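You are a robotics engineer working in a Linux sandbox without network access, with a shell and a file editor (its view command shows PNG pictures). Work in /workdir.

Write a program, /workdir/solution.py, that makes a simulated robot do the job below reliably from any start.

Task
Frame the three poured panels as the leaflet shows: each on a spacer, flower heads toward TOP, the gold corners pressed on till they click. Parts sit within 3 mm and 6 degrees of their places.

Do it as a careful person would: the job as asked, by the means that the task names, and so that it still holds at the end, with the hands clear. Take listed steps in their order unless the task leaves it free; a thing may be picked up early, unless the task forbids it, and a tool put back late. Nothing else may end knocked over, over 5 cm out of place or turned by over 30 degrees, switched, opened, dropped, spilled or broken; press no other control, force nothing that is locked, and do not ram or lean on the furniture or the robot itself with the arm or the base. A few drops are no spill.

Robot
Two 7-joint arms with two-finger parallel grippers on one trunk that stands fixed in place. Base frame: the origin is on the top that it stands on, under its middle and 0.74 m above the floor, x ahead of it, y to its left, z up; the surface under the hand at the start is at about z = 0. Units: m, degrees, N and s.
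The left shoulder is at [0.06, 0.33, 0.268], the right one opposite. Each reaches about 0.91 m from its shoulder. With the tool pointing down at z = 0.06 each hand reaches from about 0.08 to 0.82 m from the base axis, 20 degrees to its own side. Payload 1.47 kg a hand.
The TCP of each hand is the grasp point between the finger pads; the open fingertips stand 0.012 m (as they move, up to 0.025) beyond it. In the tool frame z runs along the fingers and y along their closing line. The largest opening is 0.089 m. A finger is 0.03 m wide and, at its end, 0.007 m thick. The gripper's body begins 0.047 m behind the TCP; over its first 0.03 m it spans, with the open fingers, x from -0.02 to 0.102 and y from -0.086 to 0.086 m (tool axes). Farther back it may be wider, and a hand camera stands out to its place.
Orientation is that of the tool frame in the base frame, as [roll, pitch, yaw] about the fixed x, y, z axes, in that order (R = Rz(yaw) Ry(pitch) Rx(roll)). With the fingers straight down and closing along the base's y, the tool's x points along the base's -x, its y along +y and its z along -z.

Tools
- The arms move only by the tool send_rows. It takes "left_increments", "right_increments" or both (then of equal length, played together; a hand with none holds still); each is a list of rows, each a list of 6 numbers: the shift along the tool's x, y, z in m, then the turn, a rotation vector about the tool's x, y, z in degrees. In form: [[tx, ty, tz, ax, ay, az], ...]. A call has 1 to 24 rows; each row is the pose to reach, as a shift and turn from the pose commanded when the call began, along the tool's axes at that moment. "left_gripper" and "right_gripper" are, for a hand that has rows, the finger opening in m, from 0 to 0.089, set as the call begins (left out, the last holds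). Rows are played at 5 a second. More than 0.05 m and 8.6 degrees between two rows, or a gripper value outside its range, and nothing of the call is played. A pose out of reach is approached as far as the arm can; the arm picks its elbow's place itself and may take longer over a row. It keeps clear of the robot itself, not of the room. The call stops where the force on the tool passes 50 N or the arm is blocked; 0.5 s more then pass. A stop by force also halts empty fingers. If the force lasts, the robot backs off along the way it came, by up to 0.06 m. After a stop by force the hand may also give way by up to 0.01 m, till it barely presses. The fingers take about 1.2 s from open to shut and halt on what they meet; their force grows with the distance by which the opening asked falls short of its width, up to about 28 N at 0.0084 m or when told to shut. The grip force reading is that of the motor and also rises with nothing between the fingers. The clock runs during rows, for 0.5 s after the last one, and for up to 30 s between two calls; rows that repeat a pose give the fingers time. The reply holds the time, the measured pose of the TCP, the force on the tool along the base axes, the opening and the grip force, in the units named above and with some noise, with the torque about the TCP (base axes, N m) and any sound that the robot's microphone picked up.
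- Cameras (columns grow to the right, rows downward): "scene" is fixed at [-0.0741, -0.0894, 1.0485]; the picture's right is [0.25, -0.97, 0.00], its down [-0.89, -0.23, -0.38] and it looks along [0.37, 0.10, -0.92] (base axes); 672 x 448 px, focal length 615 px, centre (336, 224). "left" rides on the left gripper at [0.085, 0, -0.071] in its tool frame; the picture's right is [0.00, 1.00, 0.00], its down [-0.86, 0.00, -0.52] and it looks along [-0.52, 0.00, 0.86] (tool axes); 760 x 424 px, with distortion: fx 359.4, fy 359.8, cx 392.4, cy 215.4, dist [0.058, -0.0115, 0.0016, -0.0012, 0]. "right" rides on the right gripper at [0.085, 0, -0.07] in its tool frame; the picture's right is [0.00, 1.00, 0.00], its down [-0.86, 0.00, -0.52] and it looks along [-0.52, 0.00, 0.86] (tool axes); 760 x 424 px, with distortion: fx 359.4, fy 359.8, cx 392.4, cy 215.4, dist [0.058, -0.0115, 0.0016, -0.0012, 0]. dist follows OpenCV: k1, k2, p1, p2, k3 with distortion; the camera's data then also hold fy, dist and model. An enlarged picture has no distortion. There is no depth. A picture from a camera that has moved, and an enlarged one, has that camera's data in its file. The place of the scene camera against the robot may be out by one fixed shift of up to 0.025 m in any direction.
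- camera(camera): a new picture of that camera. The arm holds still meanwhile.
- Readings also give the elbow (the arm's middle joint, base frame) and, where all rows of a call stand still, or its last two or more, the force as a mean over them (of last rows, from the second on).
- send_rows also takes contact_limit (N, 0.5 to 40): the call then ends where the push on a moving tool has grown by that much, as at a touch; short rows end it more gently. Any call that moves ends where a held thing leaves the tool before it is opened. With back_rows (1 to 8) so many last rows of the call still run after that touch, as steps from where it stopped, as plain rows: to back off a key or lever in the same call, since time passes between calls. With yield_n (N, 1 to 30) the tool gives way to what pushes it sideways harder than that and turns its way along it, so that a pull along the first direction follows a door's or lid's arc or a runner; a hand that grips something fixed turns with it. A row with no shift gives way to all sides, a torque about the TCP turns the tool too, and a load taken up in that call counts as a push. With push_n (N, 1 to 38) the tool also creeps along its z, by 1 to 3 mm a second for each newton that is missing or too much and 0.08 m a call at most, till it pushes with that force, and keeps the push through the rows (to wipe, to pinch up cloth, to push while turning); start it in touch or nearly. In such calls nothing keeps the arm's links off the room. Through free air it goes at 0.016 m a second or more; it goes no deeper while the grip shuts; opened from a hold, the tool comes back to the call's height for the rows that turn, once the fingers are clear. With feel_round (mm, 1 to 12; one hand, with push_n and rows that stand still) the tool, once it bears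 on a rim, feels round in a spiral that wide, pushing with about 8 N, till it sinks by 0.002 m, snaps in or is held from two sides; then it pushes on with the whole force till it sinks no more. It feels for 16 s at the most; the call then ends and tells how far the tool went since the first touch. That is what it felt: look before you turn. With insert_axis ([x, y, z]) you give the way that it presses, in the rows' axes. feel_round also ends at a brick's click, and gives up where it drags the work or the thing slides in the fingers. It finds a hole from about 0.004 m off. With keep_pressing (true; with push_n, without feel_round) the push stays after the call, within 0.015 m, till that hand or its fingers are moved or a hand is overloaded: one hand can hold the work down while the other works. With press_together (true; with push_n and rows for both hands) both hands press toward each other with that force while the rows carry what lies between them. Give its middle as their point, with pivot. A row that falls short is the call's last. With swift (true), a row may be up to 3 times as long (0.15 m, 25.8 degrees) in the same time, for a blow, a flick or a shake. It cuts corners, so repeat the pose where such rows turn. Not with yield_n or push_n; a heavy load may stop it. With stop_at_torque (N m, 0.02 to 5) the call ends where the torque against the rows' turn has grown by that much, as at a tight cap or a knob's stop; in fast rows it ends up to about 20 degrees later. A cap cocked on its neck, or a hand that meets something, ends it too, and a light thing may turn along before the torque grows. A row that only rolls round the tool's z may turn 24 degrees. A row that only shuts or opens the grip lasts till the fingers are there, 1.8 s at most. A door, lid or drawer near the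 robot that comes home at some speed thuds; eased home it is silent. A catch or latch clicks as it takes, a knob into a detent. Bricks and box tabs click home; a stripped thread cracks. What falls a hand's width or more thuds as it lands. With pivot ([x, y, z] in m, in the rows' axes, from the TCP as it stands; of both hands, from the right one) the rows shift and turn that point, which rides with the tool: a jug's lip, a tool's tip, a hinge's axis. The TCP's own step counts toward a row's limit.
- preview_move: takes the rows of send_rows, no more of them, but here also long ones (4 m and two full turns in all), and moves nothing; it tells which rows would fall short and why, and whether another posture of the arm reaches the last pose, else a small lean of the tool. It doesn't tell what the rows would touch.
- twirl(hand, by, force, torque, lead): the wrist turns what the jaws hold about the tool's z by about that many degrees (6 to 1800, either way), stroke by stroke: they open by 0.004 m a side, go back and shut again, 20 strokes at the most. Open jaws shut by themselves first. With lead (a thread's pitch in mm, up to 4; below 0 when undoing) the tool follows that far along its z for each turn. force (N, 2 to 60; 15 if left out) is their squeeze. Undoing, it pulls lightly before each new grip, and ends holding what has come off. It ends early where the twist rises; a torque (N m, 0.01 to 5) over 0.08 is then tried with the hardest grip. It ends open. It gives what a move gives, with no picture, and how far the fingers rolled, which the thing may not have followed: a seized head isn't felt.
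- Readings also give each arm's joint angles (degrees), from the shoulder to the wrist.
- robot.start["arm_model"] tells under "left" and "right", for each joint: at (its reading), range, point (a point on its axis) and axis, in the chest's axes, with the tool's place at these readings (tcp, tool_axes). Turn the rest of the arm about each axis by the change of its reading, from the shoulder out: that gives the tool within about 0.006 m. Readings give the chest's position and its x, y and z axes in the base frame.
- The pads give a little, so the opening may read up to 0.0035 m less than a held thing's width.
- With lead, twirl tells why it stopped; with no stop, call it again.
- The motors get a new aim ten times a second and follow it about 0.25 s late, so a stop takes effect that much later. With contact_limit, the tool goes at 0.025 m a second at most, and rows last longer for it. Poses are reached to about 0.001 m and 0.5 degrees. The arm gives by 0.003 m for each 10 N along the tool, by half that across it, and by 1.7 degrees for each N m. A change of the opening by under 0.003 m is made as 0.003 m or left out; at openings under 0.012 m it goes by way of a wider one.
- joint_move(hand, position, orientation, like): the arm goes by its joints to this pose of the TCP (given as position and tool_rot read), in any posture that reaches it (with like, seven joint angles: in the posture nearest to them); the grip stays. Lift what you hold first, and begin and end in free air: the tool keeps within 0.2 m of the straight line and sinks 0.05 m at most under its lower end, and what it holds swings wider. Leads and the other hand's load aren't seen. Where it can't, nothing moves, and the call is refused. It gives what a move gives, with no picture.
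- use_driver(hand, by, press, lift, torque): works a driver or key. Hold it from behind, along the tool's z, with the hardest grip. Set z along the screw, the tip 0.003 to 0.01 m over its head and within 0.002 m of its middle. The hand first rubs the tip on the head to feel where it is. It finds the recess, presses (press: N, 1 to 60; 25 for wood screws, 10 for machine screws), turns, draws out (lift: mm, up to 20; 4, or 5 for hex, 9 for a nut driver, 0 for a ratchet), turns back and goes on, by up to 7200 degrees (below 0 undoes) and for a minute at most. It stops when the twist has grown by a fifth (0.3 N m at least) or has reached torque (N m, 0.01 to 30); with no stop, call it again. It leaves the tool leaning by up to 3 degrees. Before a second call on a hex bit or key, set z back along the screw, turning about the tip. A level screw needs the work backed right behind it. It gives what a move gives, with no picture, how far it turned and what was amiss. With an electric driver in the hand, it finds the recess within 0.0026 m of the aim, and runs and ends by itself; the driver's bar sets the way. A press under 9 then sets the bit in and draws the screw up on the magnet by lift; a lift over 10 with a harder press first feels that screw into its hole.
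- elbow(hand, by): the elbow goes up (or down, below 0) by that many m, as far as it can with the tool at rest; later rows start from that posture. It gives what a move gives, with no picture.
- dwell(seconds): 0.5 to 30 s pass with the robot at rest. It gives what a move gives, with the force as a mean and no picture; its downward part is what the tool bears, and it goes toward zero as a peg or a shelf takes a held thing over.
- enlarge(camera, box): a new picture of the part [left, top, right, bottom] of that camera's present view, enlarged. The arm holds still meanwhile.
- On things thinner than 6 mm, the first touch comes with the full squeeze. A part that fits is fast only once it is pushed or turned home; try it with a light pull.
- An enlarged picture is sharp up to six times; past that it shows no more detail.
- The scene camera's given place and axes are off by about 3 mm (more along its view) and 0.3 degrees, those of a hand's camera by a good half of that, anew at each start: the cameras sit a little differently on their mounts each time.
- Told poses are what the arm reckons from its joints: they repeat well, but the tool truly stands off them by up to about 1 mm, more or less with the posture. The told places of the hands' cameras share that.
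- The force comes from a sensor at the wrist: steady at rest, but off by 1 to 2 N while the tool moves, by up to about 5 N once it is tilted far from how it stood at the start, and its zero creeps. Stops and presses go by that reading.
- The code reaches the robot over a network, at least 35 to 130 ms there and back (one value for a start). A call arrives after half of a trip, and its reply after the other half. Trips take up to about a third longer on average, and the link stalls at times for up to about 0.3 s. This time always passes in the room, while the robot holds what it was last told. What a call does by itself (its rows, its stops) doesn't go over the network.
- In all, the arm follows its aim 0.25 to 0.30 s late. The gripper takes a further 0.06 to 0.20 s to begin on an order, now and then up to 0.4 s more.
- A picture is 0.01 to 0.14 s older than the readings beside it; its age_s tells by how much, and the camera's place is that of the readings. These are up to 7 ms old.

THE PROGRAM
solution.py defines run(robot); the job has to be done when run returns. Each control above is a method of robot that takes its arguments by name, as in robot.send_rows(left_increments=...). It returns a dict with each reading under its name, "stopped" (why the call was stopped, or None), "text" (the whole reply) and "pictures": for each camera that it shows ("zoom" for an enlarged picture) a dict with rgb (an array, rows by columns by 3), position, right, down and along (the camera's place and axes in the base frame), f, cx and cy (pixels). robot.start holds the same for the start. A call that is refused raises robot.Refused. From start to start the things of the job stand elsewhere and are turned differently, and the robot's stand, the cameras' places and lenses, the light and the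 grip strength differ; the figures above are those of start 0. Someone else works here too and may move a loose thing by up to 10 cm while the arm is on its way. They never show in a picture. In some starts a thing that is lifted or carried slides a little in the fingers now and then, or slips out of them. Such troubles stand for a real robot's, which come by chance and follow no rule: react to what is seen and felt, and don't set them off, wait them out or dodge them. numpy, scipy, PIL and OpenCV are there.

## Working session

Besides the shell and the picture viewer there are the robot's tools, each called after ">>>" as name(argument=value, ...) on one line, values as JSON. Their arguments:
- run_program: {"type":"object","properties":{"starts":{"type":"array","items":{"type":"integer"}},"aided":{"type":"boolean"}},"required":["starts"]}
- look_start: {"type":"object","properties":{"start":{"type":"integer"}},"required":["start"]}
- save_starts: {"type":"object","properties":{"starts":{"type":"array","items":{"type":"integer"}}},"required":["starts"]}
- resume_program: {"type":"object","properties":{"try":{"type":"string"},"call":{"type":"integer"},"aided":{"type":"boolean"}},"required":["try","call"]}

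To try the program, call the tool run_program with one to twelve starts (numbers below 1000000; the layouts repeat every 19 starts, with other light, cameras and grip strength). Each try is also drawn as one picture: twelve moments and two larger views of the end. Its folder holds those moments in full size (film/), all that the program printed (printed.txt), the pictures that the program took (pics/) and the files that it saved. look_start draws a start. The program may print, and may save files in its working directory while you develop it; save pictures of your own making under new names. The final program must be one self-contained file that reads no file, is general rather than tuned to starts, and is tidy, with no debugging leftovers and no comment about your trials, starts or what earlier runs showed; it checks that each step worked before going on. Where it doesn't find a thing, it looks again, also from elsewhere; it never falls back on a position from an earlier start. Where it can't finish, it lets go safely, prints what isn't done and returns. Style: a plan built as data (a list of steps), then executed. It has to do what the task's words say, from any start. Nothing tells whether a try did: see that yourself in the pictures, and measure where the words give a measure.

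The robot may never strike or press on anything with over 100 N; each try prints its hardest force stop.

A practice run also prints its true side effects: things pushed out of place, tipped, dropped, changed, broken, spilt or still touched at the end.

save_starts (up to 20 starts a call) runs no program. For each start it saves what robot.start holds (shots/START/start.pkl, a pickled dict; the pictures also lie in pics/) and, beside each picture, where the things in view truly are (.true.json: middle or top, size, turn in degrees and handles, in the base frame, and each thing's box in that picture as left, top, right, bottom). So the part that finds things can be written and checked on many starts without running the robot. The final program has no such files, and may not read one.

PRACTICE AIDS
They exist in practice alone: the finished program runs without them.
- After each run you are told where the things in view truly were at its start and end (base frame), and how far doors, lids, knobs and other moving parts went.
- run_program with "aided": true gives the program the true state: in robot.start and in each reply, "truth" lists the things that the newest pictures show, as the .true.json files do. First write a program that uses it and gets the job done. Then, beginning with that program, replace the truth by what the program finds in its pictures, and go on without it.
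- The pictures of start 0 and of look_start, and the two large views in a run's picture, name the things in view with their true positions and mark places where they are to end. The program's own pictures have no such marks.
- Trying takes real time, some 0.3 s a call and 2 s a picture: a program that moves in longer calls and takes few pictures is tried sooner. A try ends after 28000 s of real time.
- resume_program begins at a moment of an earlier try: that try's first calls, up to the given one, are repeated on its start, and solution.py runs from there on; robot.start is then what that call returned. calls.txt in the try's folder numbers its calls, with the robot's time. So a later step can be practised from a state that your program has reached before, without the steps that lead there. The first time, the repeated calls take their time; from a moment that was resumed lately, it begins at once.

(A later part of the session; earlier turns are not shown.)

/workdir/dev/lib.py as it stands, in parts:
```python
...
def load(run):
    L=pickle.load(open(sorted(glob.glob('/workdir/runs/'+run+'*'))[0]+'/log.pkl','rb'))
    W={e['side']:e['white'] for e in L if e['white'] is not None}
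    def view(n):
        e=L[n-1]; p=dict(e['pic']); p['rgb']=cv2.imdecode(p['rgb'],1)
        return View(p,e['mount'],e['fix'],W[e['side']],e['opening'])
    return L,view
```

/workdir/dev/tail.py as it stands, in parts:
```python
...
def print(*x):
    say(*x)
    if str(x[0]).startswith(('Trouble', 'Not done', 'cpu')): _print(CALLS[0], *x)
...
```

>>> run_program(starts=[200,201,202,203,204,205,206,207,208,209,210,211])

```text
start 200: the program ran to its end; ended at 1267 s after 818 calls; force stops 0; side effects: none; picture: runs/032_start200/film.png
truly, at the start (base frame, m): backing board middle [0.304, -0.076, 0.012], turned -83.0 degrees; spacer block middle [0.197, -0.31, 0.011], turned -92.0 degrees; blue canvas panel middle [0.343, -0.487, 0.012], turned -92.0 degrees; spacer block middle [0.194, -0.395, 0.011], turned -92.0 degrees; teal canvas panel middle [0.35, -0.317, 0.012], turned -92.0 degrees; spacer block middle [0.203, -0.471, 0.011], turned 114.0 degrees; purple canvas panel middle [0.347, -0.402, 0.012], turned -92.0 degrees; long moulding middle [0.312, 0.325, 0.016], turned -180.0 degrees; long moulding middle [0.312, 0.277, 0.016], turned -180.0 degrees; short moulding middle [0.312, 0.229, 0.016], turned -180.0 degrees; short moulding middle [0.312, 0.181, 0.016], turned -180.0 degrees; corner block middle [0.209, 0.107, 0.016], turned 175.0 degrees; corner block middle [0.477, 0.171, 0.012], turned 44.0 degrees; corner block middle [0.486, 0.1, 0.012], turned -100.0 degrees; corner block middle [0.425, 0.235, 0.016], turned 15.0 degrees; triptych leaflet middle [0.582, -0.2, 0.133], turned -88.0 degrees
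truly, at the end (base frame, m): backing board middle [0.302, -0.077, 0.012], turned -83.0 degrees; blue canvas panel middle [0.294, -0.007, 0.028], turned -83.0 degrees; teal canvas panel middle [0.302, -0.076, 0.028], turned -83.0 degrees; purple canvas panel middle [0.31, -0.147, 0.028], turned -84.0 degrees; long moulding middle [0.397, -0.067, 0.024], turned -83.0 degrees; long moulding middle [0.208, -0.088, 0.024], turned 96.0 degrees; short moulding middle [0.288, 0.045, 0.024], turned -174.0 degrees; short moulding middle [0.316, -0.2, 0.024], turned -173.0 degrees; corner block middle [0.383, 0.057, 0.029], turned -83.0 degrees; corner block middle [0.222, -0.21, 0.029], turned -84.0 degrees; corner block middle [0.411, -0.189, 0.029], turned 96.0 degrees; corner block middle [0.194, 0.035, 0.029], turned -174.0 degrees; yellow t-shirt middle [0.265, 0.505, 0.022], its own corners (two of the hem, then the upper outer ends) [[0.315, 0.529, 0.003], [0.261, 0.499, 0.002], [0.232, 0.567, 0.001], [0.309, 0.39, 0.001]], the middle of its top edge [0.219, 0.47, 0.002], 22% lying open; panel tray middle [0.279, -0.399, 0.006], turned -92.0 degrees
Trouble: the fingers missed the corner.

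start 201: the program ran to its end; ended at 1395 s after 907 calls; force stops 0; side effects: none; picture: runs/032_start201/film.png
truly, at the start (base frame, m): backing board middle [0.303, 0.027, 0.012], turned -89.0 degrees; spacer block middle [0.245, -0.198, 0.011], turned -97.0 degrees; blue canvas panel middle [0.375, -0.386, 0.012], turned -97.0 degrees; spacer block middle [0.234, -0.282, 0.011], turned -97.0 degrees; teal canvas panel middle [0.397, -0.217, 0.012], turned -97.0 degrees; spacer block middle [0.237, -0.34, 0.011], turned -92.0 degrees; purple canvas panel middle [0.386, -0.302, 0.012], turned -97.0 degrees; long moulding middle [0.312, 0.425, 0.016], turned -180.0 degrees; long moulding middle [0.312, 0.377, 0.016], turned -180.0 degrees; short moulding middle [0.312, 0.329, 0.016], turned -180.0 degrees; short moulding middle [0.312, 0.281, 0.016], turned -180.0 degrees; corner block middle [0.199, 0.251, 0.016], turned 110.0 degrees; corner block middle [0.413, 0.232, 0.016], turned 178.0 degrees; corner block middle [0.373, 0.232, 0.016], turned 22.0 degrees; corner block middle [0.469, 0.255, 0.012], turned 89.0 degrees; triptych leaflet middle [0.599, 0.015, 0.133], turned -90.0 degrees
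truly, at the end (base frame, m): backing board middle [0.302, 0.028, 0.012], turned -89.0 degrees; blue canvas panel middle [0.301, 0.098, 0.028], turned -90.0 degrees; teal canvas panel middle [0.302, 0.029, 0.028], turned -90.0 degrees; purple canvas panel middle [0.303, -0.042, 0.028], turned -90.0 degrees; long moulding middle [0.207, 0.027, 0.024], turned 90.0 degrees; long moulding middle [0.397, 0.028, 0.024], turned -89.0 degrees; short moulding middle [0.303, -0.095, 0.024], turned -180.0 degrees; short moulding middle [0.301, 0.151, 0.024], turned -180.0 degrees; corner block middle [0.398, -0.095, 0.029], turned -90.0 degrees; corner block middle [0.206, 0.15, 0.029], turned 0.0 degrees; corner block middle [0.396, 0.152, 0.029], turned -179.0 degrees; corner block middle [0.208, -0.097, 0.029], turned 0.0 degrees; yellow t-shirt middle [0.265, 0.605, 0.022], its own corners (two of the hem, then the upper outer ends) [[0.315, 0.629, 0.003], [0.261, 0.599, 0.002], [0.232, 0.667, 0.001], [0.309, 0.49, 0.001]], the middle of its top edge [0.219, 0.57, 0.002], 22% lying open; moulding tray middle [0.312, 0.325, 0.006], turned -90.0 degrees; panel tray middle [0.319, -0.293, 0.006], turned -97.0 degrees
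Trouble: the fingers can't get round the spacer.
Trouble: the spacer slipped out of the fingers.

start 202: the program ran to its end; ended at 1882 s after 1245 calls; force stops 0; side effects: none; picture: runs/032_start202/film.png
truly, at the start (base frame, m): backing board middle [0.206, -0.094, 0.012], turned -86.0 degrees; spacer block middle [0.224, -0.321, 0.011], turned -90.0 degrees; blue canvas panel middle [0.376, -0.492, 0.012], turned -90.0 degrees; spacer block middle [0.224, -0.406, 0.011], turned -90.0 degrees; teal canvas panel middle [0.377, -0.322, 0.012], turned -90.0 degrees; spacer block middle [0.223, -0.491, 0.011], turned -90.0 degrees; purple canvas panel middle [0.377, -0.407, 0.012], turned -90.0 degrees; long moulding middle [0.312, 0.325, 0.016], turned -180.0 degrees; long moulding middle [0.312, 0.277, 0.016], turned -180.0 degrees; short moulding middle [0.312, 0.229, 0.016], turned -180.0 degrees; short moulding middle [0.312, 0.181, 0.016], turned -180.0 degrees; corner block middle [0.481, 0.242, 0.012], turned -12.0 degrees; corner block middle [0.332, 0.142, 0.016], turned -25.0 degrees; corner block middle [0.402, 0.128, 0.021], turned -90.0 degrees; panel tray middle [0.309, -0.407, 0.006], turned -90.0 degrees; triptych leaflet middle [0.591, -0.184, 0.133], turned -93.0 degrees
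truly, at the end (base frame, m): backing board middle [0.227, -0.092, 0.012], turned -91.0 degrees; blue canvas panel middle [0.229, -0.021, 0.028], turned -91.0 degrees; teal canvas panel middle [0.226, -0.092, 0.028], turned -90.0 degrees; purple canvas panel middle [0.227, -0.161, 0.028], turned -91.0 degrees; long moulding middle [0.322, -0.093, 0.024], turned -91.0 degrees; long moulding middle [0.132, -0.091, 0.024], turned 89.0 degrees; short moulding middle [0.229, 0.032, 0.024], turned 179.0 degrees; short moulding middle [0.226, -0.215, 0.024], turned 179.0 degrees; corner block middle [0.131, -0.214, 0.029], turned 89.0 degrees; corner block middle [0.324, 0.031, 0.029], turned 179.0 degrees; corner block middle [0.134, 0.033, 0.029], turned -90.0 degrees; yellow t-shirt middle [0.265, 0.505, 0.022], its own corners (two of the hem, then the upper outer ends) [[0.315, 0.529, 0.003], [0.261, 0.499, 0.002], [0.232, 0.567, 0.001], [0.309, 0.39, 0.001]], the middle of its top edge [0.219, 0.47, 0.002], 22% lying open; panel tray middle [0.309, -0.407, 0.006], turned -90.0 degrees
Trouble: the board isn't where it was.
Trouble: the short moulding won't go home.
Trouble: the short moulding won't go home.
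Trouble: the short moulding won't go home.

start 203: the program ran to its end; ended at 990 s after 650 calls; force stops 0; side effects: none; picture: runs/032_start203/film.png
truly, at the start (base frame, m): backing board middle [0.263, 0.008, 0.012], turned 90.0 degrees; spacer block middle [0.232, -0.21, 0.011], turned -90.0 degrees; blue canvas panel middle [0.385, -0.38, 0.012], turned -90.0 degrees; spacer block middle [0.232, -0.295, 0.011], turned -90.0 degrees; teal canvas panel middle [0.385, -0.21, 0.012], turned -90.0 degrees; spacer block middle [0.232, -0.38, 0.011], turned -90.0 degrees; purple canvas panel middle [0.385, -0.295, 0.012], turned -90.0 degrees; long moulding middle [0.312, 0.425, 0.016], turned -180.0 degrees; long moulding middle [0.312, 0.377, 0.016], turned -180.0 degrees; short moulding middle [0.312, 0.329, 0.016], turned -180.0 degrees; short moulding middle [0.312, 0.281, 0.016], turned -180.0 degrees; corner block middle [0.222, 0.228, 0.021], turned -90.0 degrees; corner block middle [0.282, 0.228, 0.021], turned -90.0 degrees; corner block middle [0.322, 0.234, 0.016], turned 82.0 degrees; corner block middle [0.402, 0.228, 0.021], turned -90.0 degrees; panel tray middle [0.317, -0.295, 0.006], turned -90.0 degrees
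truly, at the end (base frame, m): backing board middle [0.263, 0.002, 0.012], turned 89.0 degrees; blue canvas panel middle [0.262, -0.068, 0.028], turned 89.0 degrees; teal canvas panel middle [0.263, 0.001, 0.028], turned 89.0 degrees; purple canvas panel middle [0.263, 0.072, 0.028], turned 89.0 degrees; long moulding middle [0.358, 0.001, 0.024], turned -91.0 degrees; long moulding middle [0.168, 0.003, 0.024], turned -91.0 degrees; short moulding middle [0.264, 0.125, 0.024], turned 179.0 degrees; short moulding middle [0.262, -0.122, 0.024], turned 179.0 degrees; corner block middle [0.359, 0.124, 0.029], turned 0.0 degrees; corner block middle [0.166, -0.12, 0.029], turned 179.0 degrees; corner block middle [0.169, 0.127, 0.029], turned 179.0 degrees; corner block middle [0.356, -0.123, 0.029], turned 180.0 degrees; yellow t-shirt middle [0.265, 0.605, 0.022], its own corners (two of the hem, then the upper outer ends) [[0.315, 0.629, 0.003], [0.261, 0.599, 0.002], [0.232, 0.667, 0.001], [0.309, 0.49, 0.001]], the middle of its top edge [0.219, 0.57, 0.002], 22% lying open; moulding tray middle [0.312, 0.325, 0.006], turned -90.0 degrees; panel tray middle [0.317, -0.295, 0.006], turned -90.0 degrees

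start 204: the program ran to its end; ended at 1195 s after 808 calls; force stops 0; side effects: none; picture: runs/032_start204/film.png
truly, at the start (base frame, m): backing board middle [0.269, 0.023, 0.012], turned -79.0 degrees; spacer block middle [0.227, -0.22, 0.011], turned -88.0 degrees; blue canvas panel middle [0.396, -0.382, 0.012], turned -88.0 degrees; spacer block middle [0.226, -0.292, 0.011], turned 62.0 degrees; teal canvas panel middle [0.38, -0.216, 0.012], turned -88.0 degrees; spacer block middle [0.232, -0.39, 0.011], turned -88.0 degrees; purple canvas panel middle [0.383, -0.301, 0.012], turned -88.0 degrees; long moulding middle [0.312, 0.425, 0.016], turned -180.0 degrees; long moulding middle [0.312, 0.377, 0.016], turned -180.0 degrees; short moulding middle [0.312, 0.329, 0.016], turned -180.0 degrees; short moulding middle [0.312, 0.281, 0.016], turned -180.0 degrees; corner block middle [0.37, 0.215, 0.016], turned -15.0 degrees; corner block middle [0.471, 0.196, 0.012], turned -61.0 degrees; corner block middle [0.425, 0.3, 0.016], turned -121.0 degrees; corner block middle [0.487, 0.31, 0.012], turned 178.0 degrees; triptych leaflet middle [0.599, 0.015, 0.133], turned -90.0 degrees
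truly, at the end (base frame, m): backing board middle [0.268, 0.025, 0.012], turned -80.0 degrees; blue canvas panel middle [0.256, 0.094, 0.028], turned -80.0 degrees; teal canvas panel middle [0.268, 0.026, 0.028], turned -80.0 degrees; purple canvas panel middle [0.281, -0.045, 0.028], turned -80.0 degrees; long moulding middle [0.174, 0.009, 0.024], turned 100.0 degrees; long moulding middle [0.361, 0.043, 0.024], turned 100.0 degrees; short moulding middle [0.29, -0.096, 0.024], turned -170.0 degrees; short moulding middle [0.246, 0.147, 0.024], turned -170.0 degrees; corner block middle [0.197, -0.113, 0.029], turned 11.0 degrees; corner block middle [0.339, 0.164, 0.029], turned 10.0 degrees; corner block middle [0.384, -0.079, 0.029], turned -80.0 degrees; yellow t-shirt middle [0.265, 0.605, 0.022], its own corners (two of the hem, then the upper outer ends) [[0.315, 0.629, 0.003], [0.261, 0.599, 0.002], [0.232, 0.667, 0.001], [0.309, 0.49, 0.001]], the middle of its top edge [0.219, 0.57, 0.002], 22% lying open; moulding tray middle [0.312, 0.325, 0.006], turned -90.0 degrees; panel tray middle [0.315, -0.303, 0.006], turned -88.0 degrees

start 205: the program ran to its end; ended at 1389 s after 931 calls; force stops 0; side effects: none; picture: runs/032_start205/film.png
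truly, at the start (base frame, m): backing board middle [0.323, -0.026, 0.012], turned -1.0 degrees; spacer block middle [0.237, -0.213, 0.011], turned -93.0 degrees; blue canvas panel middle [0.382, -0.39, 0.012], turned -93.0 degrees; spacer block middle [0.233, -0.298, 0.011], turned -93.0 degrees; teal canvas panel middle [0.39, -0.22, 0.012], turned -93.0 degrees; spacer block middle [0.229, -0.383, 0.011], turned -93.0 degrees; purple canvas panel middle [0.386, -0.305, 0.012], turned -93.0 degrees; long moulding middle [0.312, 0.425, 0.016], turned -180.0 degrees; long moulding middle [0.312, 0.377, 0.016], turned -180.0 degrees; short moulding middle [0.312, 0.329, 0.016], turned -180.0 degrees; short moulding middle [0.312, 0.281, 0.016], turned -180.0 degrees; corner block middle [0.485, 0.311, 0.012], turned -143.0 degrees; corner block middle [0.423, 0.304, 0.016], turned 86.0 degrees; corner block middle [0.304, 0.221, 0.016], turned -131.0 degrees; corner block middle [0.351, 0.213, 0.016], turned -25.0 degrees; triptych leaflet middle [0.594, 0.016, 0.133], turned -89.0 degrees
truly, at the end (base frame, m): backing board middle [0.322, -0.025, 0.012], turned -1.0 degrees; blue canvas panel middle [0.252, -0.024, 0.028], turned -1.0 degrees; teal canvas panel middle [0.321, -0.025, 0.028], turned -1.0 degrees; purple canvas panel middle [0.392, -0.027, 0.028], turned -1.0 degrees; long moulding middle [0.321, -0.121, 0.024], turned 0.0 degrees; long moulding middle [0.323, 0.07, 0.024], turned 179.0 degrees; short moulding middle [0.445, -0.027, 0.024], turned 89.0 degrees; short moulding middle [0.199, -0.024, 0.024], turned 89.0 degrees; corner block middle [0.447, 0.068, 0.029], turned 89.0 degrees; corner block middle [0.445, -0.122, 0.029], turned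 179.0 degrees; corner block middle [0.2, 0.071, 0.029], turned -1.0 degrees; corner block middle [0.198, -0.119, 0.029], turned -1.0 degrees; yellow t-shirt middle [0.265, 0.605, 0.022], its own corners (two of the hem, then the upper outer ends) [[0.315, 0.629, 0.003], [0.261, 0.599, 0.002], [0.232, 0.667, 0.001], [0.309, 0.49, 0.001]], the middle of its top edge [0.219, 0.57, 0.002], 22% lying open; moulding tray middle [0.312, 0.325, 0.006], turned -90.0 degrees; panel tray middle [0.318, -0.302, 0.006], turned -93.0 degrees
Trouble: the fingers can't get round the spacer.
Trouble: no spacer is in sight.
Trouble: the corner slipped out of the fingers.

start 206: the program ran to its end; ended at 1167 s after 777 calls; force stops 0; side effects: none; picture: runs/032_start206/film.png
truly, at the start (base frame, m): backing board middle [0.257, -0.068, 0.012], turned -171.0 degrees; spacer block middle [0.22, -0.318, 0.011], turned -88.0 degrees; blue canvas panel middle [0.378, -0.483, 0.012], turned -88.0 degrees; spacer block middle [0.223, -0.403, 0.011], turned -88.0 degrees; teal canvas panel middle [0.373, -0.313, 0.012], turned -88.0 degrees; spacer block middle [0.225, -0.488, 0.011], turned -88.0 degrees; purple canvas panel middle [0.376, -0.398, 0.012], turned -88.0 degrees; long moulding middle [0.312, 0.325, 0.016], turned 180.0 degrees; long moulding middle [0.312, 0.277, 0.016], turned 180.0 degrees; short moulding middle [0.312, 0.229, 0.016], turned 180.0 degrees; short moulding middle [0.312, 0.181, 0.016], turned -180.0 degrees; corner block middle [0.38, 0.135, 0.016], turned -94.0 degrees; corner block middle [0.42, 0.2, 0.016], turned 160.0 degrees; corner block middle [0.481, 0.167, 0.012], turned -28.0 degrees; corner block middle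 [0.287, 0.123, 0.016], turned 165.0 degrees; panel tray middle [0.308, -0.4, 0.006], turned -88.0 degrees
truly, at the end (base frame, m): backing board middle [0.258, -0.067, 0.012], turned -171.0 degrees; blue canvas panel middle [0.327, -0.056, 0.028], turned -171.0 degrees; teal canvas panel middle [0.259, -0.067, 0.028], turned -171.0 degrees; purple canvas panel middle [0.189, -0.077, 0.028], turned -171.0 degrees; long moulding middle [0.272, -0.161, 0.024], turned 9.0 degrees; long moulding middle [0.243, 0.027, 0.024], turned -171.0 degrees; short moulding middle [0.38, -0.047, 0.024], turned 99.0 degrees; short moulding middle [0.136, -0.086, 0.024], turned 99.0 degrees; corner block middle [0.395, -0.141, 0.029], turned -81.0 degrees; corner block middle [0.121, 0.007, 0.029], turned 100.0 degrees; corner block middle [0.151, -0.18, 0.029], turned -81.0 degrees; yellow t-shirt middle [0.265, 0.505, 0.022], its own corners (two of the hem, then the upper outer ends) [[0.316, 0.528, 0.003], [0.261, 0.499, 0.002], [0.233, 0.567, 0.001], [0.309, 0.39, 0.001]], the middle of its top edge [0.22, 0.47, 0.002], 22% lying open; panel tray middle [0.308, -0.4, 0.006], turned -88.0 degrees

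start 207: the program ran to its end; ended at 1232 s after 802 calls; force stops 0; side effects: none; picture: runs/032_start207/film.png
truly, at the start (base frame, m): backing board middle [0.309, -0.272, 0.012], turned -92.0 degrees; spacer block middle [0.211, -0.498, 0.011], turned -99.0 degrees; blue canvas panel middle [0.335, -0.69, 0.012], turned -99.0 degrees; spacer block middle [0.197, -0.582, 0.011], turned -99.0 degrees; teal canvas panel middle [0.362, -0.522, 0.012], turned -99.0 degrees; spacer block middle [0.184, -0.666, 0.011], turned -99.0 degrees; purple canvas panel middle [0.348, -0.606, 0.012], turned -99.0 degrees; long moulding middle [0.312, 0.125, 0.016], turned -180.0 degrees; long moulding middle [0.312, 0.077, 0.016], turned -180.0 degrees; short moulding middle [0.312, 0.029, 0.016], turned -180.0 degrees; short moulding middle [0.312, -0.019, 0.016], turned -180.0 degrees; corner block middle [0.289, -0.075, 0.016], turned -99.0 degrees; corner block middle [0.37, -0.09, 0.016], turned -7.0 degrees; corner block middle [0.464, -0.085, 0.012], turned -40.0 degrees; corner block middle [0.48, -0.008, 0.012], turned 174.0 degrees; moulding tray middle [0.312, 0.025, 0.006], turned -90.0 degrees
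truly, at the end (base frame, m): backing board middle [0.309, -0.272, 0.012], turned -92.0 degrees; blue canvas panel middle [0.312, -0.202, 0.028], turned -91.0 degrees; teal canvas panel middle [0.31, -0.271, 0.028], turned -91.0 degrees; purple canvas panel middle [0.306, -0.342, 0.028], turned -92.0 degrees; long moulding middle [0.214, -0.269, 0.024], turned -92.0 degrees; long moulding middle [0.404, -0.275, 0.024], turned 88.0 degrees; short moulding middle [0.305, -0.395, 0.024], turned 179.0 degrees; short moulding middle [0.312, -0.148, 0.024], turned 178.0 degrees; corner block middle [0.217, -0.146, 0.029], turned -2.0 degrees; corner block middle [0.407, -0.151, 0.029], turned 88.0 degrees; corner block middle [0.21, -0.393, 0.029], turned -1.0 degrees; corner block middle [0.4, -0.398, 0.029], turned 88.0 degrees; panel tray middle [0.281, -0.595, 0.006], turned -99.0 degrees; yellow t-shirt middle [0.265, 0.305, 0.022], its own corners (two of the hem, then the upper outer ends) [[0.315, 0.329, 0.003], [0.261, 0.299, 0.002], [0.232, 0.367, 0.001], [0.309, 0.19, 0.001]], the middle of its top edge [0.22, 0.27, 0.002], 22% lying open; triptych leaflet middle [0.576, -0.346, 0.133], turned -91.0 degrees
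Trouble: the long moulding slipped out of the fingers.

start 208: the program ran to its end; ended at 1221 s after 831 calls; force stops 0; side effects: none; picture: runs/032_start208/film.png
truly, at the start (base frame, m): backing board middle [0.299, -0.272, 0.012], turned 9.0 degrees; spacer block middle [0.207, -0.487, 0.011], turned -103.0 degrees; blue canvas panel middle [0.317, -0.688, 0.012], turned -103.0 degrees; spacer block middle [0.187, -0.57, 0.011], turned -103.0 degrees; teal canvas panel middle [0.356, -0.523, 0.012], turned -103.0 degrees; spacer block middle [0.18, -0.617, 0.011], turned -103.0 degrees; purple canvas panel middle [0.336, -0.605, 0.012], turned -103.0 degrees; long moulding middle [0.327, 0.123, 0.016], turned 177.0 degrees; long moulding middle [0.324, 0.075, 0.016], turned 177.0 degrees; short moulding middle [0.322, 0.027, 0.016], turned 177.0 degrees; short moulding middle [0.319, -0.021, 0.016], turned 177.0 degrees; corner block middle [0.202, -0.041, 0.016], turned 74.0 degrees; corner block middle [0.286, -0.072, 0.021], turned -93.0 degrees; corner block middle [0.434, 0.015, 0.016], turned 80.0 degrees; corner block middle [0.389, -0.08, 0.016], turned -179.0 degrees; triptych leaflet middle [0.586, -0.2, 0.133], turned -92.0 degrees
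truly, at the end (base frame, m): backing board middle [0.3, -0.271, 0.012], turned 9.0 degrees; blue canvas panel middle [0.23, -0.281, 0.028], turned 9.0 degrees; teal canvas panel middle [0.299, -0.271, 0.028], turned 9.0 degrees; purple canvas panel middle [0.369, -0.259, 0.028], turned 9.0 degrees; long moulding middle [0.314, -0.364, 0.024], turned 9.0 degrees; long moulding middle [0.285, -0.176, 0.024], turned 9.0 degrees; short moulding middle [0.177, -0.29, 0.024], turned 99.0 degrees; short moulding middle [0.422, -0.251, 0.024], turned -81.0 degrees; corner block middle [0.163, -0.196, 0.029], turned -171.0 degrees; corner block middle [0.407, -0.158, 0.029], turned 99.0 degrees; corner block middle [0.436, -0.345, 0.029], turned -171.0 degrees; panel tray middle [0.27, -0.59, 0.006], turned -103.0 degrees; yellow t-shirt middle [0.265, 0.305, 0.022], its own corners (two of the hem, then the upper outer ends) [[0.316, 0.328, 0.003], [0.261, 0.299, 0.002], [0.233, 0.367, 0.001], [0.309, 0.19, 0.001]], the middle of its top edge [0.22, 0.27, 0.002], 22% lying open
Trouble: the spacer slipped out of the fingers.
Trouble: the fingers missed the corner.

start 209: the program ran to its end; ended at 1646 s after 1026 calls; force stops 0; side effects: none; picture: runs/032_start209/film.png
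truly, at the start (base frame, m): backing board middle [0.256, 0.023, 0.012], turned -22.0 degrees; spacer block middle [0.234, -0.212, 0.011], turned -90.0 degrees; blue canvas panel middle [0.388, -0.382, 0.012], turned -90.0 degrees; spacer block middle [0.234, -0.297, 0.011], turned -90.0 degrees; teal canvas panel middle [0.387, -0.212, 0.012], turned -90.0 degrees; purple canvas panel middle [0.387, -0.297, 0.012], turned -90.0 degrees; long moulding middle [0.312, 0.425, 0.016], turned -180.0 degrees; long moulding middle [0.312, 0.377, 0.016], turned -180.0 degrees; short moulding middle [0.312, 0.329, 0.016], turned -180.0 degrees; short moulding middle [0.312, 0.281, 0.016], turned -180.0 degrees; corner block middle [0.336, 0.208, 0.016], turned 166.0 degrees; corner block middle [0.293, 0.219, 0.016], turned -93.0 degrees; corner block middle [0.466, 0.23, 0.012], turned -179.0 degrees; corner block middle [0.424, 0.211, 0.016], turned 162.0 degrees; triptych leaflet middle [0.601, 0.029, 0.133], turned -91.0 degrees; panel tray middle [0.319, -0.297, 0.006], turned -90.0 degrees
truly, at the end (base frame, m): backing board middle [0.258, 0.024, 0.012], turned -22.0 degrees; blue canvas panel middle [0.194, 0.051, 0.028], turned -22.0 degrees; teal canvas panel middle [0.258, 0.024, 0.028], turned -22.0 degrees; purple canvas panel middle [0.323, -0.002, 0.028], turned -22.0 degrees; long moulding middle [0.223, -0.065, 0.024], turned 158.0 degrees; long moulding middle [0.294, 0.111, 0.024], turned 158.0 degrees; short moulding middle [0.373, -0.023, 0.024], turned 68.0 degrees; short moulding middle [0.144, 0.07, 0.024], turned -112.0 degrees; corner block middle [0.108, -0.018, 0.029], turned -112.0 degrees; corner block middle [0.179, 0.158, 0.029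], turned -22.0 degrees; corner block middle [0.408, 0.066, 0.029], turned 158.0 degrees; corner block middle [0.337, -0.111, 0.029], turned 158.0 degrees; yellow t-shirt middle [0.265, 0.605, 0.022], its own corners (two of the hem, then the upper outer ends) [[0.315, 0.629, 0.003], [0.261, 0.599, 0.002], [0.232, 0.667, 0.001], [0.309, 0.49, 0.001]], the middle of its top edge [0.219, 0.57, 0.002], 22% lying open; moulding tray middle [0.312, 0.325, 0.006], turned -90.0 degrees; panel tray middle [0.32, -0.297, 0.006], turned -90.0 degrees
Trouble: the fingers can't get round the blue panel.
Trouble: the blue panel can't be got ready.

start 210: the program ran to its end; ended at 1289 s after 849 calls; force stops 0; side effects: none; picture: runs/032_start210/film.png
truly, at the start (base frame, m): backing board middle [0.288, 0.033, 0.012], turned 175.0 degrees; spacer block middle [0.233, -0.212, 0.011], turned -90.0 degrees; blue canvas panel middle [0.387, -0.381, 0.012], turned -90.0 degrees; spacer block middle [0.234, -0.297, 0.011], turned -90.0 degrees; teal canvas panel middle [0.386, -0.211, 0.012], turned -90.0 degrees; spacer block middle [0.234, -0.382, 0.011], turned -90.0 degrees; purple canvas panel middle [0.393, -0.299, 0.012], turned 101.0 degrees; long moulding middle [0.312, 0.425, 0.016], turned 180.0 degrees; long moulding middle [0.312, 0.377, 0.016], turned 180.0 degrees; short moulding middle [0.312, 0.329, 0.016], turned 180.0 degrees; short moulding middle [0.312, 0.281, 0.016], turned 180.0 degrees; corner block middle [0.478, 0.269, 0.012], turned -42.0 degrees; corner block middle [0.282, 0.228, 0.021], turned -90.0 degrees; corner block middle [0.235, 0.22, 0.016], turned -16.0 degrees; corner block middle [0.393, 0.242, 0.016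], turned 68.0 degrees; moulding tray middle [0.312, 0.325, 0.006], turned -90.0 degrees
truly, at the end (base frame, m): backing board middle [0.289, 0.033, 0.012], turned 175.0 degrees; blue canvas panel middle [0.36, 0.027, 0.028], turned 175.0 degrees; teal canvas panel middle [0.291, 0.033, 0.028], turned 175.0 degrees; purple canvas panel middle [0.219, 0.04, 0.028], turned 175.0 degrees; long moulding middle [0.297, 0.129, 0.024], turned 175.0 degrees; long moulding middle [0.282, -0.062, 0.024], turned -5.0 degrees; short moulding middle [0.166, 0.043, 0.024], turned -95.0 degrees; short moulding middle [0.413, 0.024, 0.024], turned 85.0 degrees; corner block middle [0.158, -0.051, 0.029], turned -95.0 degrees; corner block middle [0.42, 0.118, 0.029], turned -95.0 degrees; corner block middle [0.174, 0.138, 0.029], turned 175.0 degrees; corner block middle [0.405, -0.071, 0.029], turned 85.0 degrees; moulding tray middle [0.312, 0.325, 0.006], turned -90.0 degrees; panel tray middle [0.319, -0.297, 0.006], turned -90.0 degrees
Trouble: the fingers missed the corner.
Trouble: the long moulding slipped out of the fingers.

start 211: the program ran to its end; ended at 1391 s after 950 calls; force stops 0; side effects: none; picture: runs/032_start211/film.png
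truly, at the start (base frame, m): backing board middle [0.298, 0.065, 0.012], turned -99.0 degrees; spacer block middle [0.208, -0.13, 0.011], turned 91.0 degrees; blue canvas panel middle [0.359, -0.329, 0.012], turned -91.0 degrees; spacer block middle [0.207, -0.241, 0.011], turned -91.0 degrees; teal canvas panel middle [0.362, -0.159, 0.012], turned -91.0 degrees; spacer block middle [0.208, -0.305, 0.011], turned 75.0 degrees; purple canvas panel middle [0.36, -0.244, 0.012], turned -91.0 degrees; long moulding middle [0.312, 0.475, 0.016], turned 180.0 degrees; long moulding middle [0.312, 0.427, 0.016], turned 180.0 degrees; short moulding middle [0.312, 0.379, 0.016], turned 180.0 degrees; short moulding middle [0.312, 0.331, 0.016], turned -180.0 degrees; corner block middle [0.201, 0.274, 0.016], turned 159.0 degrees; corner block middle [0.281, 0.292, 0.016], turned -156.0 degrees; corner block middle [0.466, 0.302, 0.012], turned -103.0 degrees; corner block middle [0.46, 0.244, 0.012], turned 87.0 degrees; triptych leaflet middle [0.598, 0.092, 0.133], turned -90.0 degrees
truly, at the end (base frame, m): backing board middle [0.295, 0.061, 0.012], turned -99.0 degrees; blue canvas panel middle [0.305, 0.13, 0.028], turned -99.0 degrees; teal canvas panel middle [0.294, 0.062, 0.028], turned -99.0 degrees; purple canvas panel middle [0.284, -0.008, 0.028], turned -99.0 degrees; long moulding middle [0.2, 0.075, 0.024], turned 81.0 degrees; long moulding middle [0.389, 0.046, 0.024], turned -99.0 degrees; short moulding middle [0.314, 0.183, 0.024], turned 171.0 degrees; short moulding middle [0.275, -0.061, 0.024], turned 171.0 degrees; corner block middle [0.182, -0.046, 0.029], turned 171.0 degrees; corner block middle [0.369, -0.076, 0.029], turned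 171.0 degrees; corner block middle [0.408, 0.168, 0.029], turned -9.0 degrees; corner block middle [0.22, 0.198, 0.029], turned -9.0 degrees; yellow t-shirt middle [0.265, 0.655, 0.022], its own corners (two of the hem, then the upper outer ends) [[0.316, 0.678, 0.003], [0.261, 0.649, 0.002], [0.233, 0.717, 0.001], [0.309, 0.54, 0.001]], the middle of its top edge [0.22, 0.62, 0.002], 22% lying open; moulding tray middle [0.312, 0.375, 0.006], turned -90.0 degrees; panel tray middle [0.292, -0.243, 0.006], turned -91.0 degrees
Trouble: the fingers can't get round the spacer.
```

```bash
cd /workdir && ls runs/032_start202 runs/032_start202/film; cat runs/032_start202/printed.txt | head -20; ls runs/032_start202/pics | wc -l; ls runs/032_start202/pics | tail -8
```

```text
runs/032_start202:
calls.txt
film
film.png
pics
printed.txt
solution.py

runs/032_start202/film:
00_0s.png
01_49s.png
02_99s.png
03_180s.png
04_282s.png
05_433s.png
06_634s.png
07_781s.png
08_964s.png
09_1250s.png
10_1537s.png
11_1882s.png
Trouble: the board isn't where it was.
Trouble: the short moulding won't go home.
Trouble: the short moulding won't go home.
Trouble: the short moulding won't go home.
248
960_left.json
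960_left.png
971_left.json
971_left.png
992_right.json
992_right.png
996_right.json
996_right.png
```

View /workdir/runs/032_start202/film.png

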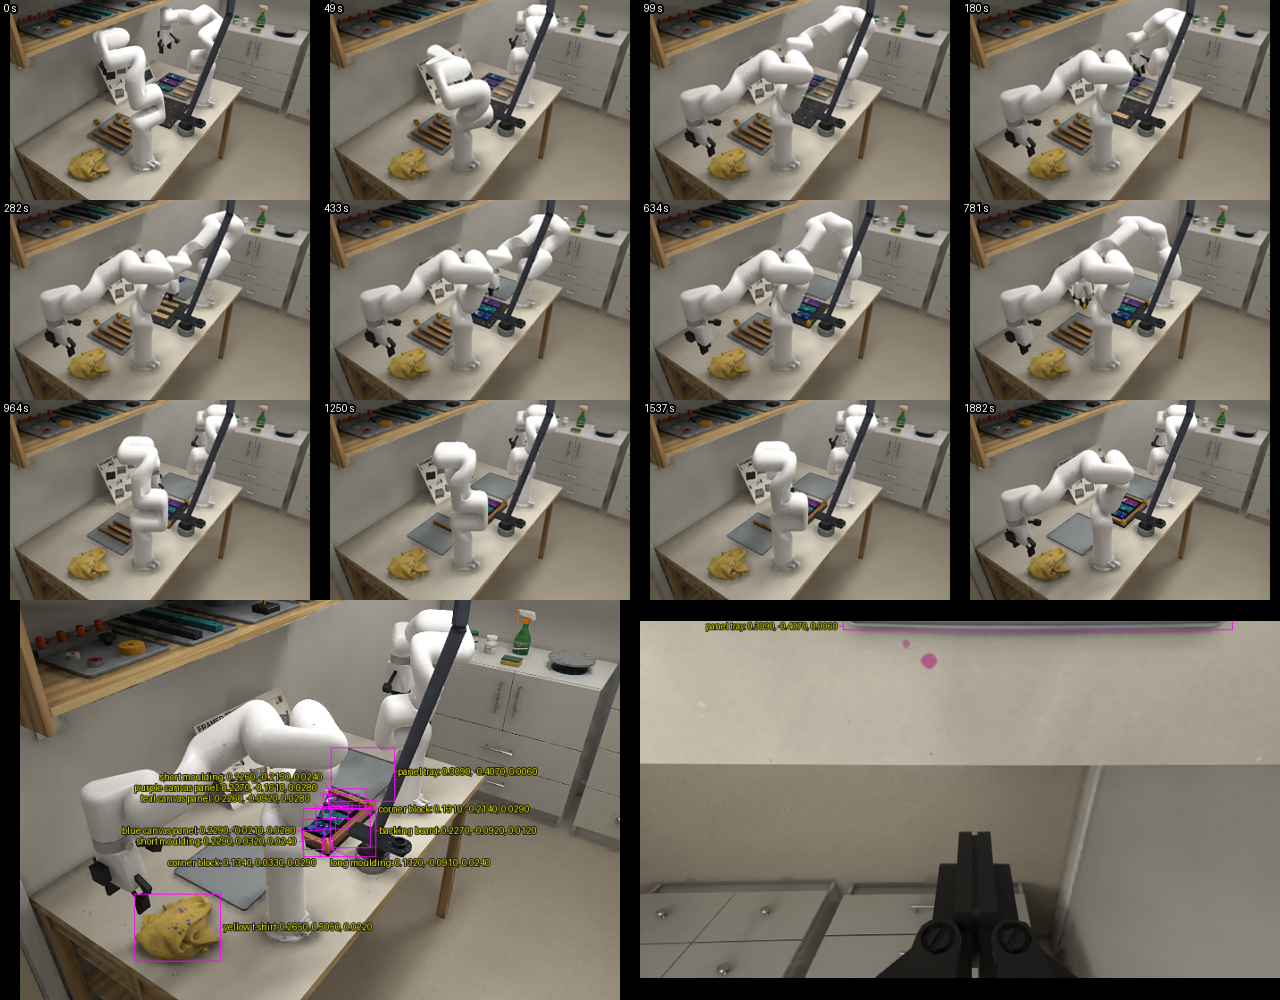

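```bash
cd /workdir && cat > dev/lastviews.py <<'EOF'
import sys,glob,os,re
from PIL import Image, ImageDraw
runs=sys.argv[1:]
ims=[]
for r in runs:
    fs=sorted(glob.glob(r+'/pics/*.png'),key=lambda f:int(os.path.basename(f).split('_')[0]))
    im=Image.open(fs[-1]).convert('RGB'); ImageDraw.Draw(im).text((5,5),r+' '+os.path.basename(fs[-1]),fill=(255,0,0)); ims.append(im)
W,H=ims[0].size
c=2; rws=(len(ims)+1)//2
out=Image.new('RGB',(W*c,H*rws))
for i,im in enumerate(ims): out.paste(im,((i%c)*W,(i//c)*H))
out.save('view/a.png')
EOF
rm -f view/a.png; python3 dev/lastviews.py runs/032_start20{0,1,2,3,4,5}; cp view/a.png view/b1.png; python3 dev/lastviews.py runs/032_start20{6,7,8,9} runs/032_start21{0,1}; cp view/a.png view/b2.png; tail -12 runs/032_start202/calls.txt | cut -c1-200
```

```text
1234 1862.3 s send_rows
1235 1863.9 s joint_move
1236 1868.4 s joint_move
1237 1870.0 s joint_move
1238 1871.1 s send_rows
1239 1872.6 s send_rows
1240 1874.7 s send_rows
1241 1875.7 s send_rows
1242 1877.5 s joint_move
1243 1879.2 s joint_move
1244 1880.8 s joint_move
1245 1882.0 s joint_move
```

View /workdir/view/b1.png

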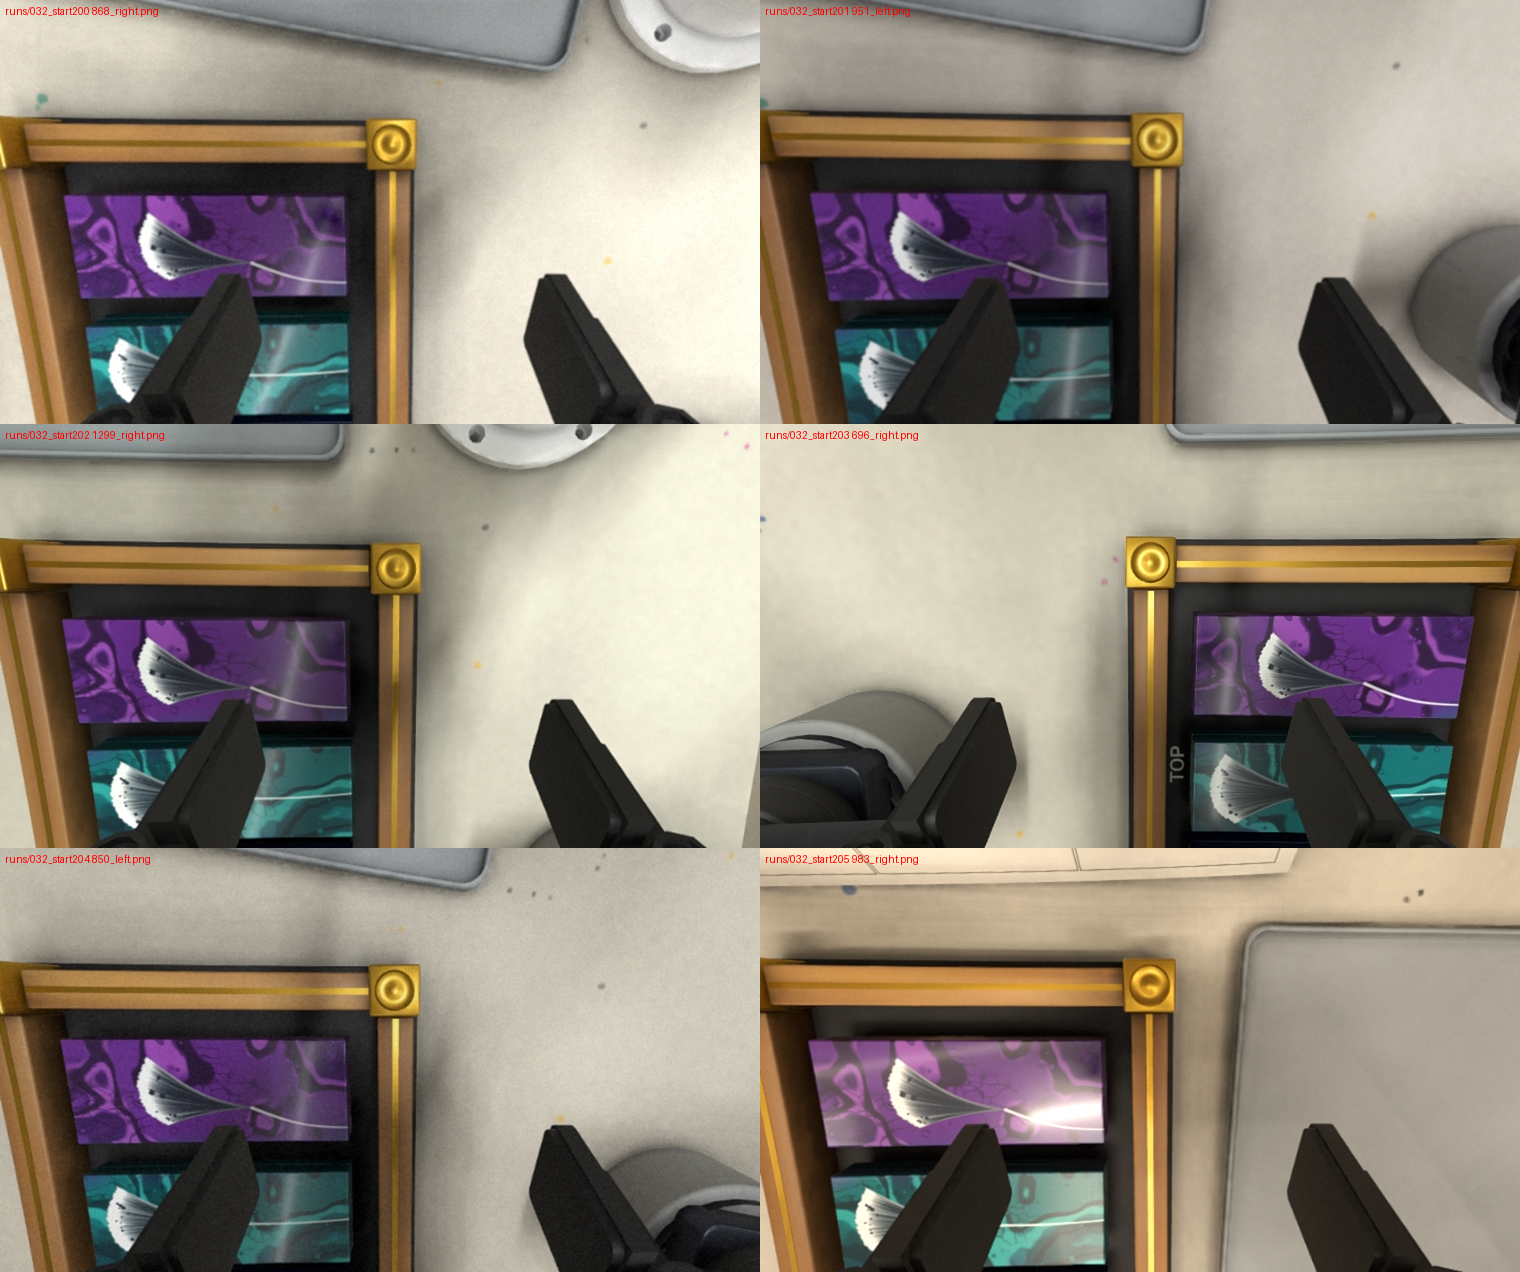

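View /workdir/view/b2.png

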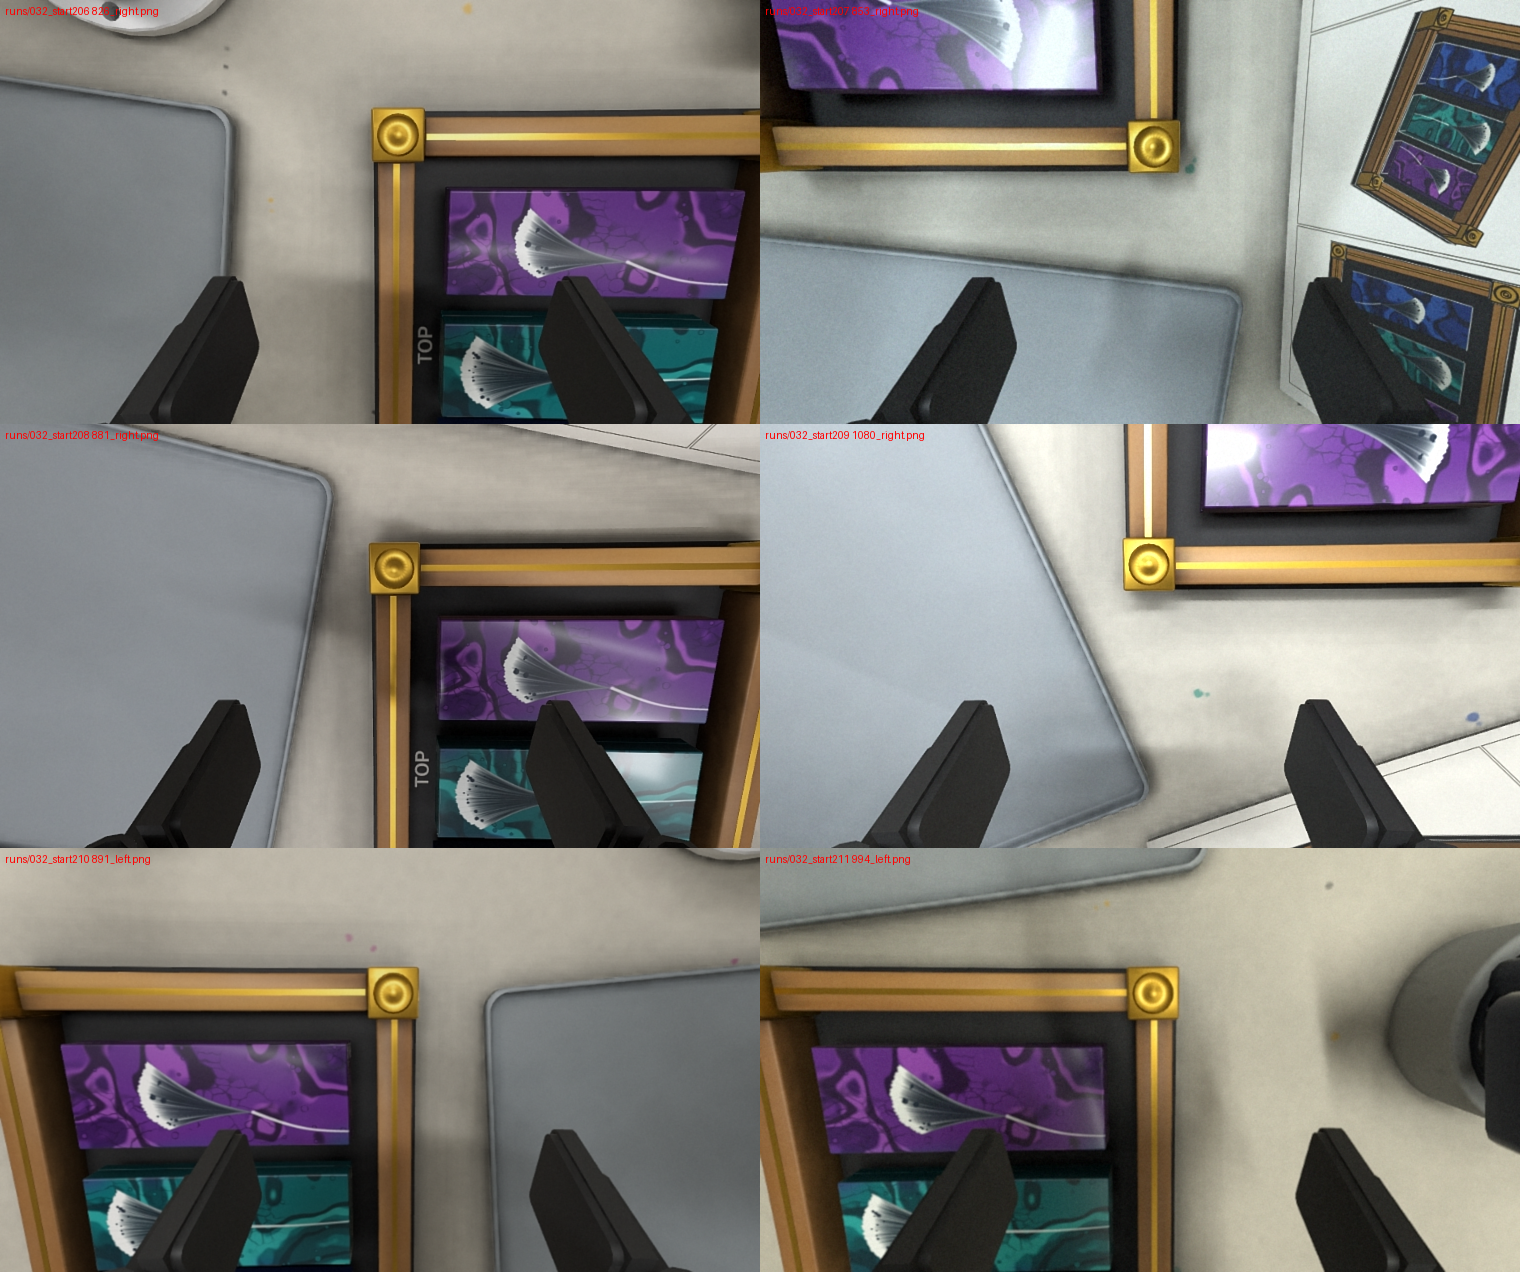

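```bash
cd /workdir && cat > dev/wholeviews.py <<'EOF'
import sys,glob,os,re,json
from PIL import Image, ImageDraw
runs=sys.argv[1:]
ims=[]
for r in runs:
    fs=sorted(glob.glob(r+'/pics/*.png'),key=lambda f:int(os.path.basename(f).split('_')[0]))
    k=len(fs)-1
    while json.load(open(fs[k][:-4]+'.json'))['position'][2]<0.27: k-=1
    print(r,len(fs)-1-k,'pictures after the whole view',[os.path.basename(f) for f in fs[k:]])
    im=Image.open(fs[k]).convert('RGB'); ImageDraw.Draw(im).text((5,5),r+' '+os.path.basename(fs[k]),fill=(255,0,0)); ims.append(im.crop((130,0,630,400)))
W,H=ims[0].size
c=3; rws=(len(ims)+c-1)//c
out=Image.new('RGB',(W*c,H*rws))
for i,im in enumerate(ims): out.paste(im,((i%c)*W,(i//c)*H))
out.save('view/a.png')
EOF
cat runs/032_start202/pics/992_right.json | head -c 600; echo; rm -f view/a.png; python3 dev/wholeviews.py runs/032_start2*; grep -c . runs/031_start84/printed.txt; tail -40 runs/031_start84/printed.txt | cut -c1-170
```

```text
{"position": [0.3004, -0.6499, 0.3557], "right": [1.0, -0.0001, -0.004], "down": [0.0007, -0.9812, 0.1929], "along": [-0.004, -0.1929, -0.9812], "f": 359.4, "cx": 392.4, "cy": 215.4, "fy": 359.8, "dist": [0.058, -0.0115, 0.0016, -0.0012, 0], "model": "radial", "age_s": 0.028}
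runs/032_start200 2 pictures after the whole view ['839_right.png', '843_right.png', '868_right.png']
runs/032_start201 2 pictures after the whole view ['919_left.png', '932_right.png', '951_left.png']
runs/032_start202 2 pictures after the whole view ['1265_right.png', '1278_left.png', '1299_right.png']
runs/032_start203 2 pictures after the whole view ['670_left.png', '675_left.png', '696_right.png']
runs/032_start204 2 pictures after the whole view ['816_left.png', '829_right.png', '850_left.png']
runs/032_start205 2 pictures after the whole view ['966_right.png', '970_right.png', '983_right.png']
runs/032_start206 2 pictures after the whole view ['811_right.png', '815_right.png', '826_right.png']
runs/032_start207 2 pictures after the whole view ['837_right.png', '841_right.png', '853_right.png']
runs/032_start208 2 pictures after the whole view ['864_right.png', '868_right.png', '881_right.png']
runs/032_start209 2 pictures after the whole view ['1047_right.png', '1052_right.png', '1080_right.png']
runs/032_start210 2 pictures after the whole view ['875_left.png', '879_left.png', '891_left.png']
runs/032_start211 2 pictures after the whole view ['960_left.png', '973_right.png', '994_left.png']
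5
80 Trouble: the spacer slipped out of the fingers.
139 Trouble: the spacer slipped out of the fingers.
193 Trouble: the fingers missed the spacer.
240 Trouble: the spacer slipped out of the fingers.
1054 cpu 47 calls 1054 pics 107
```

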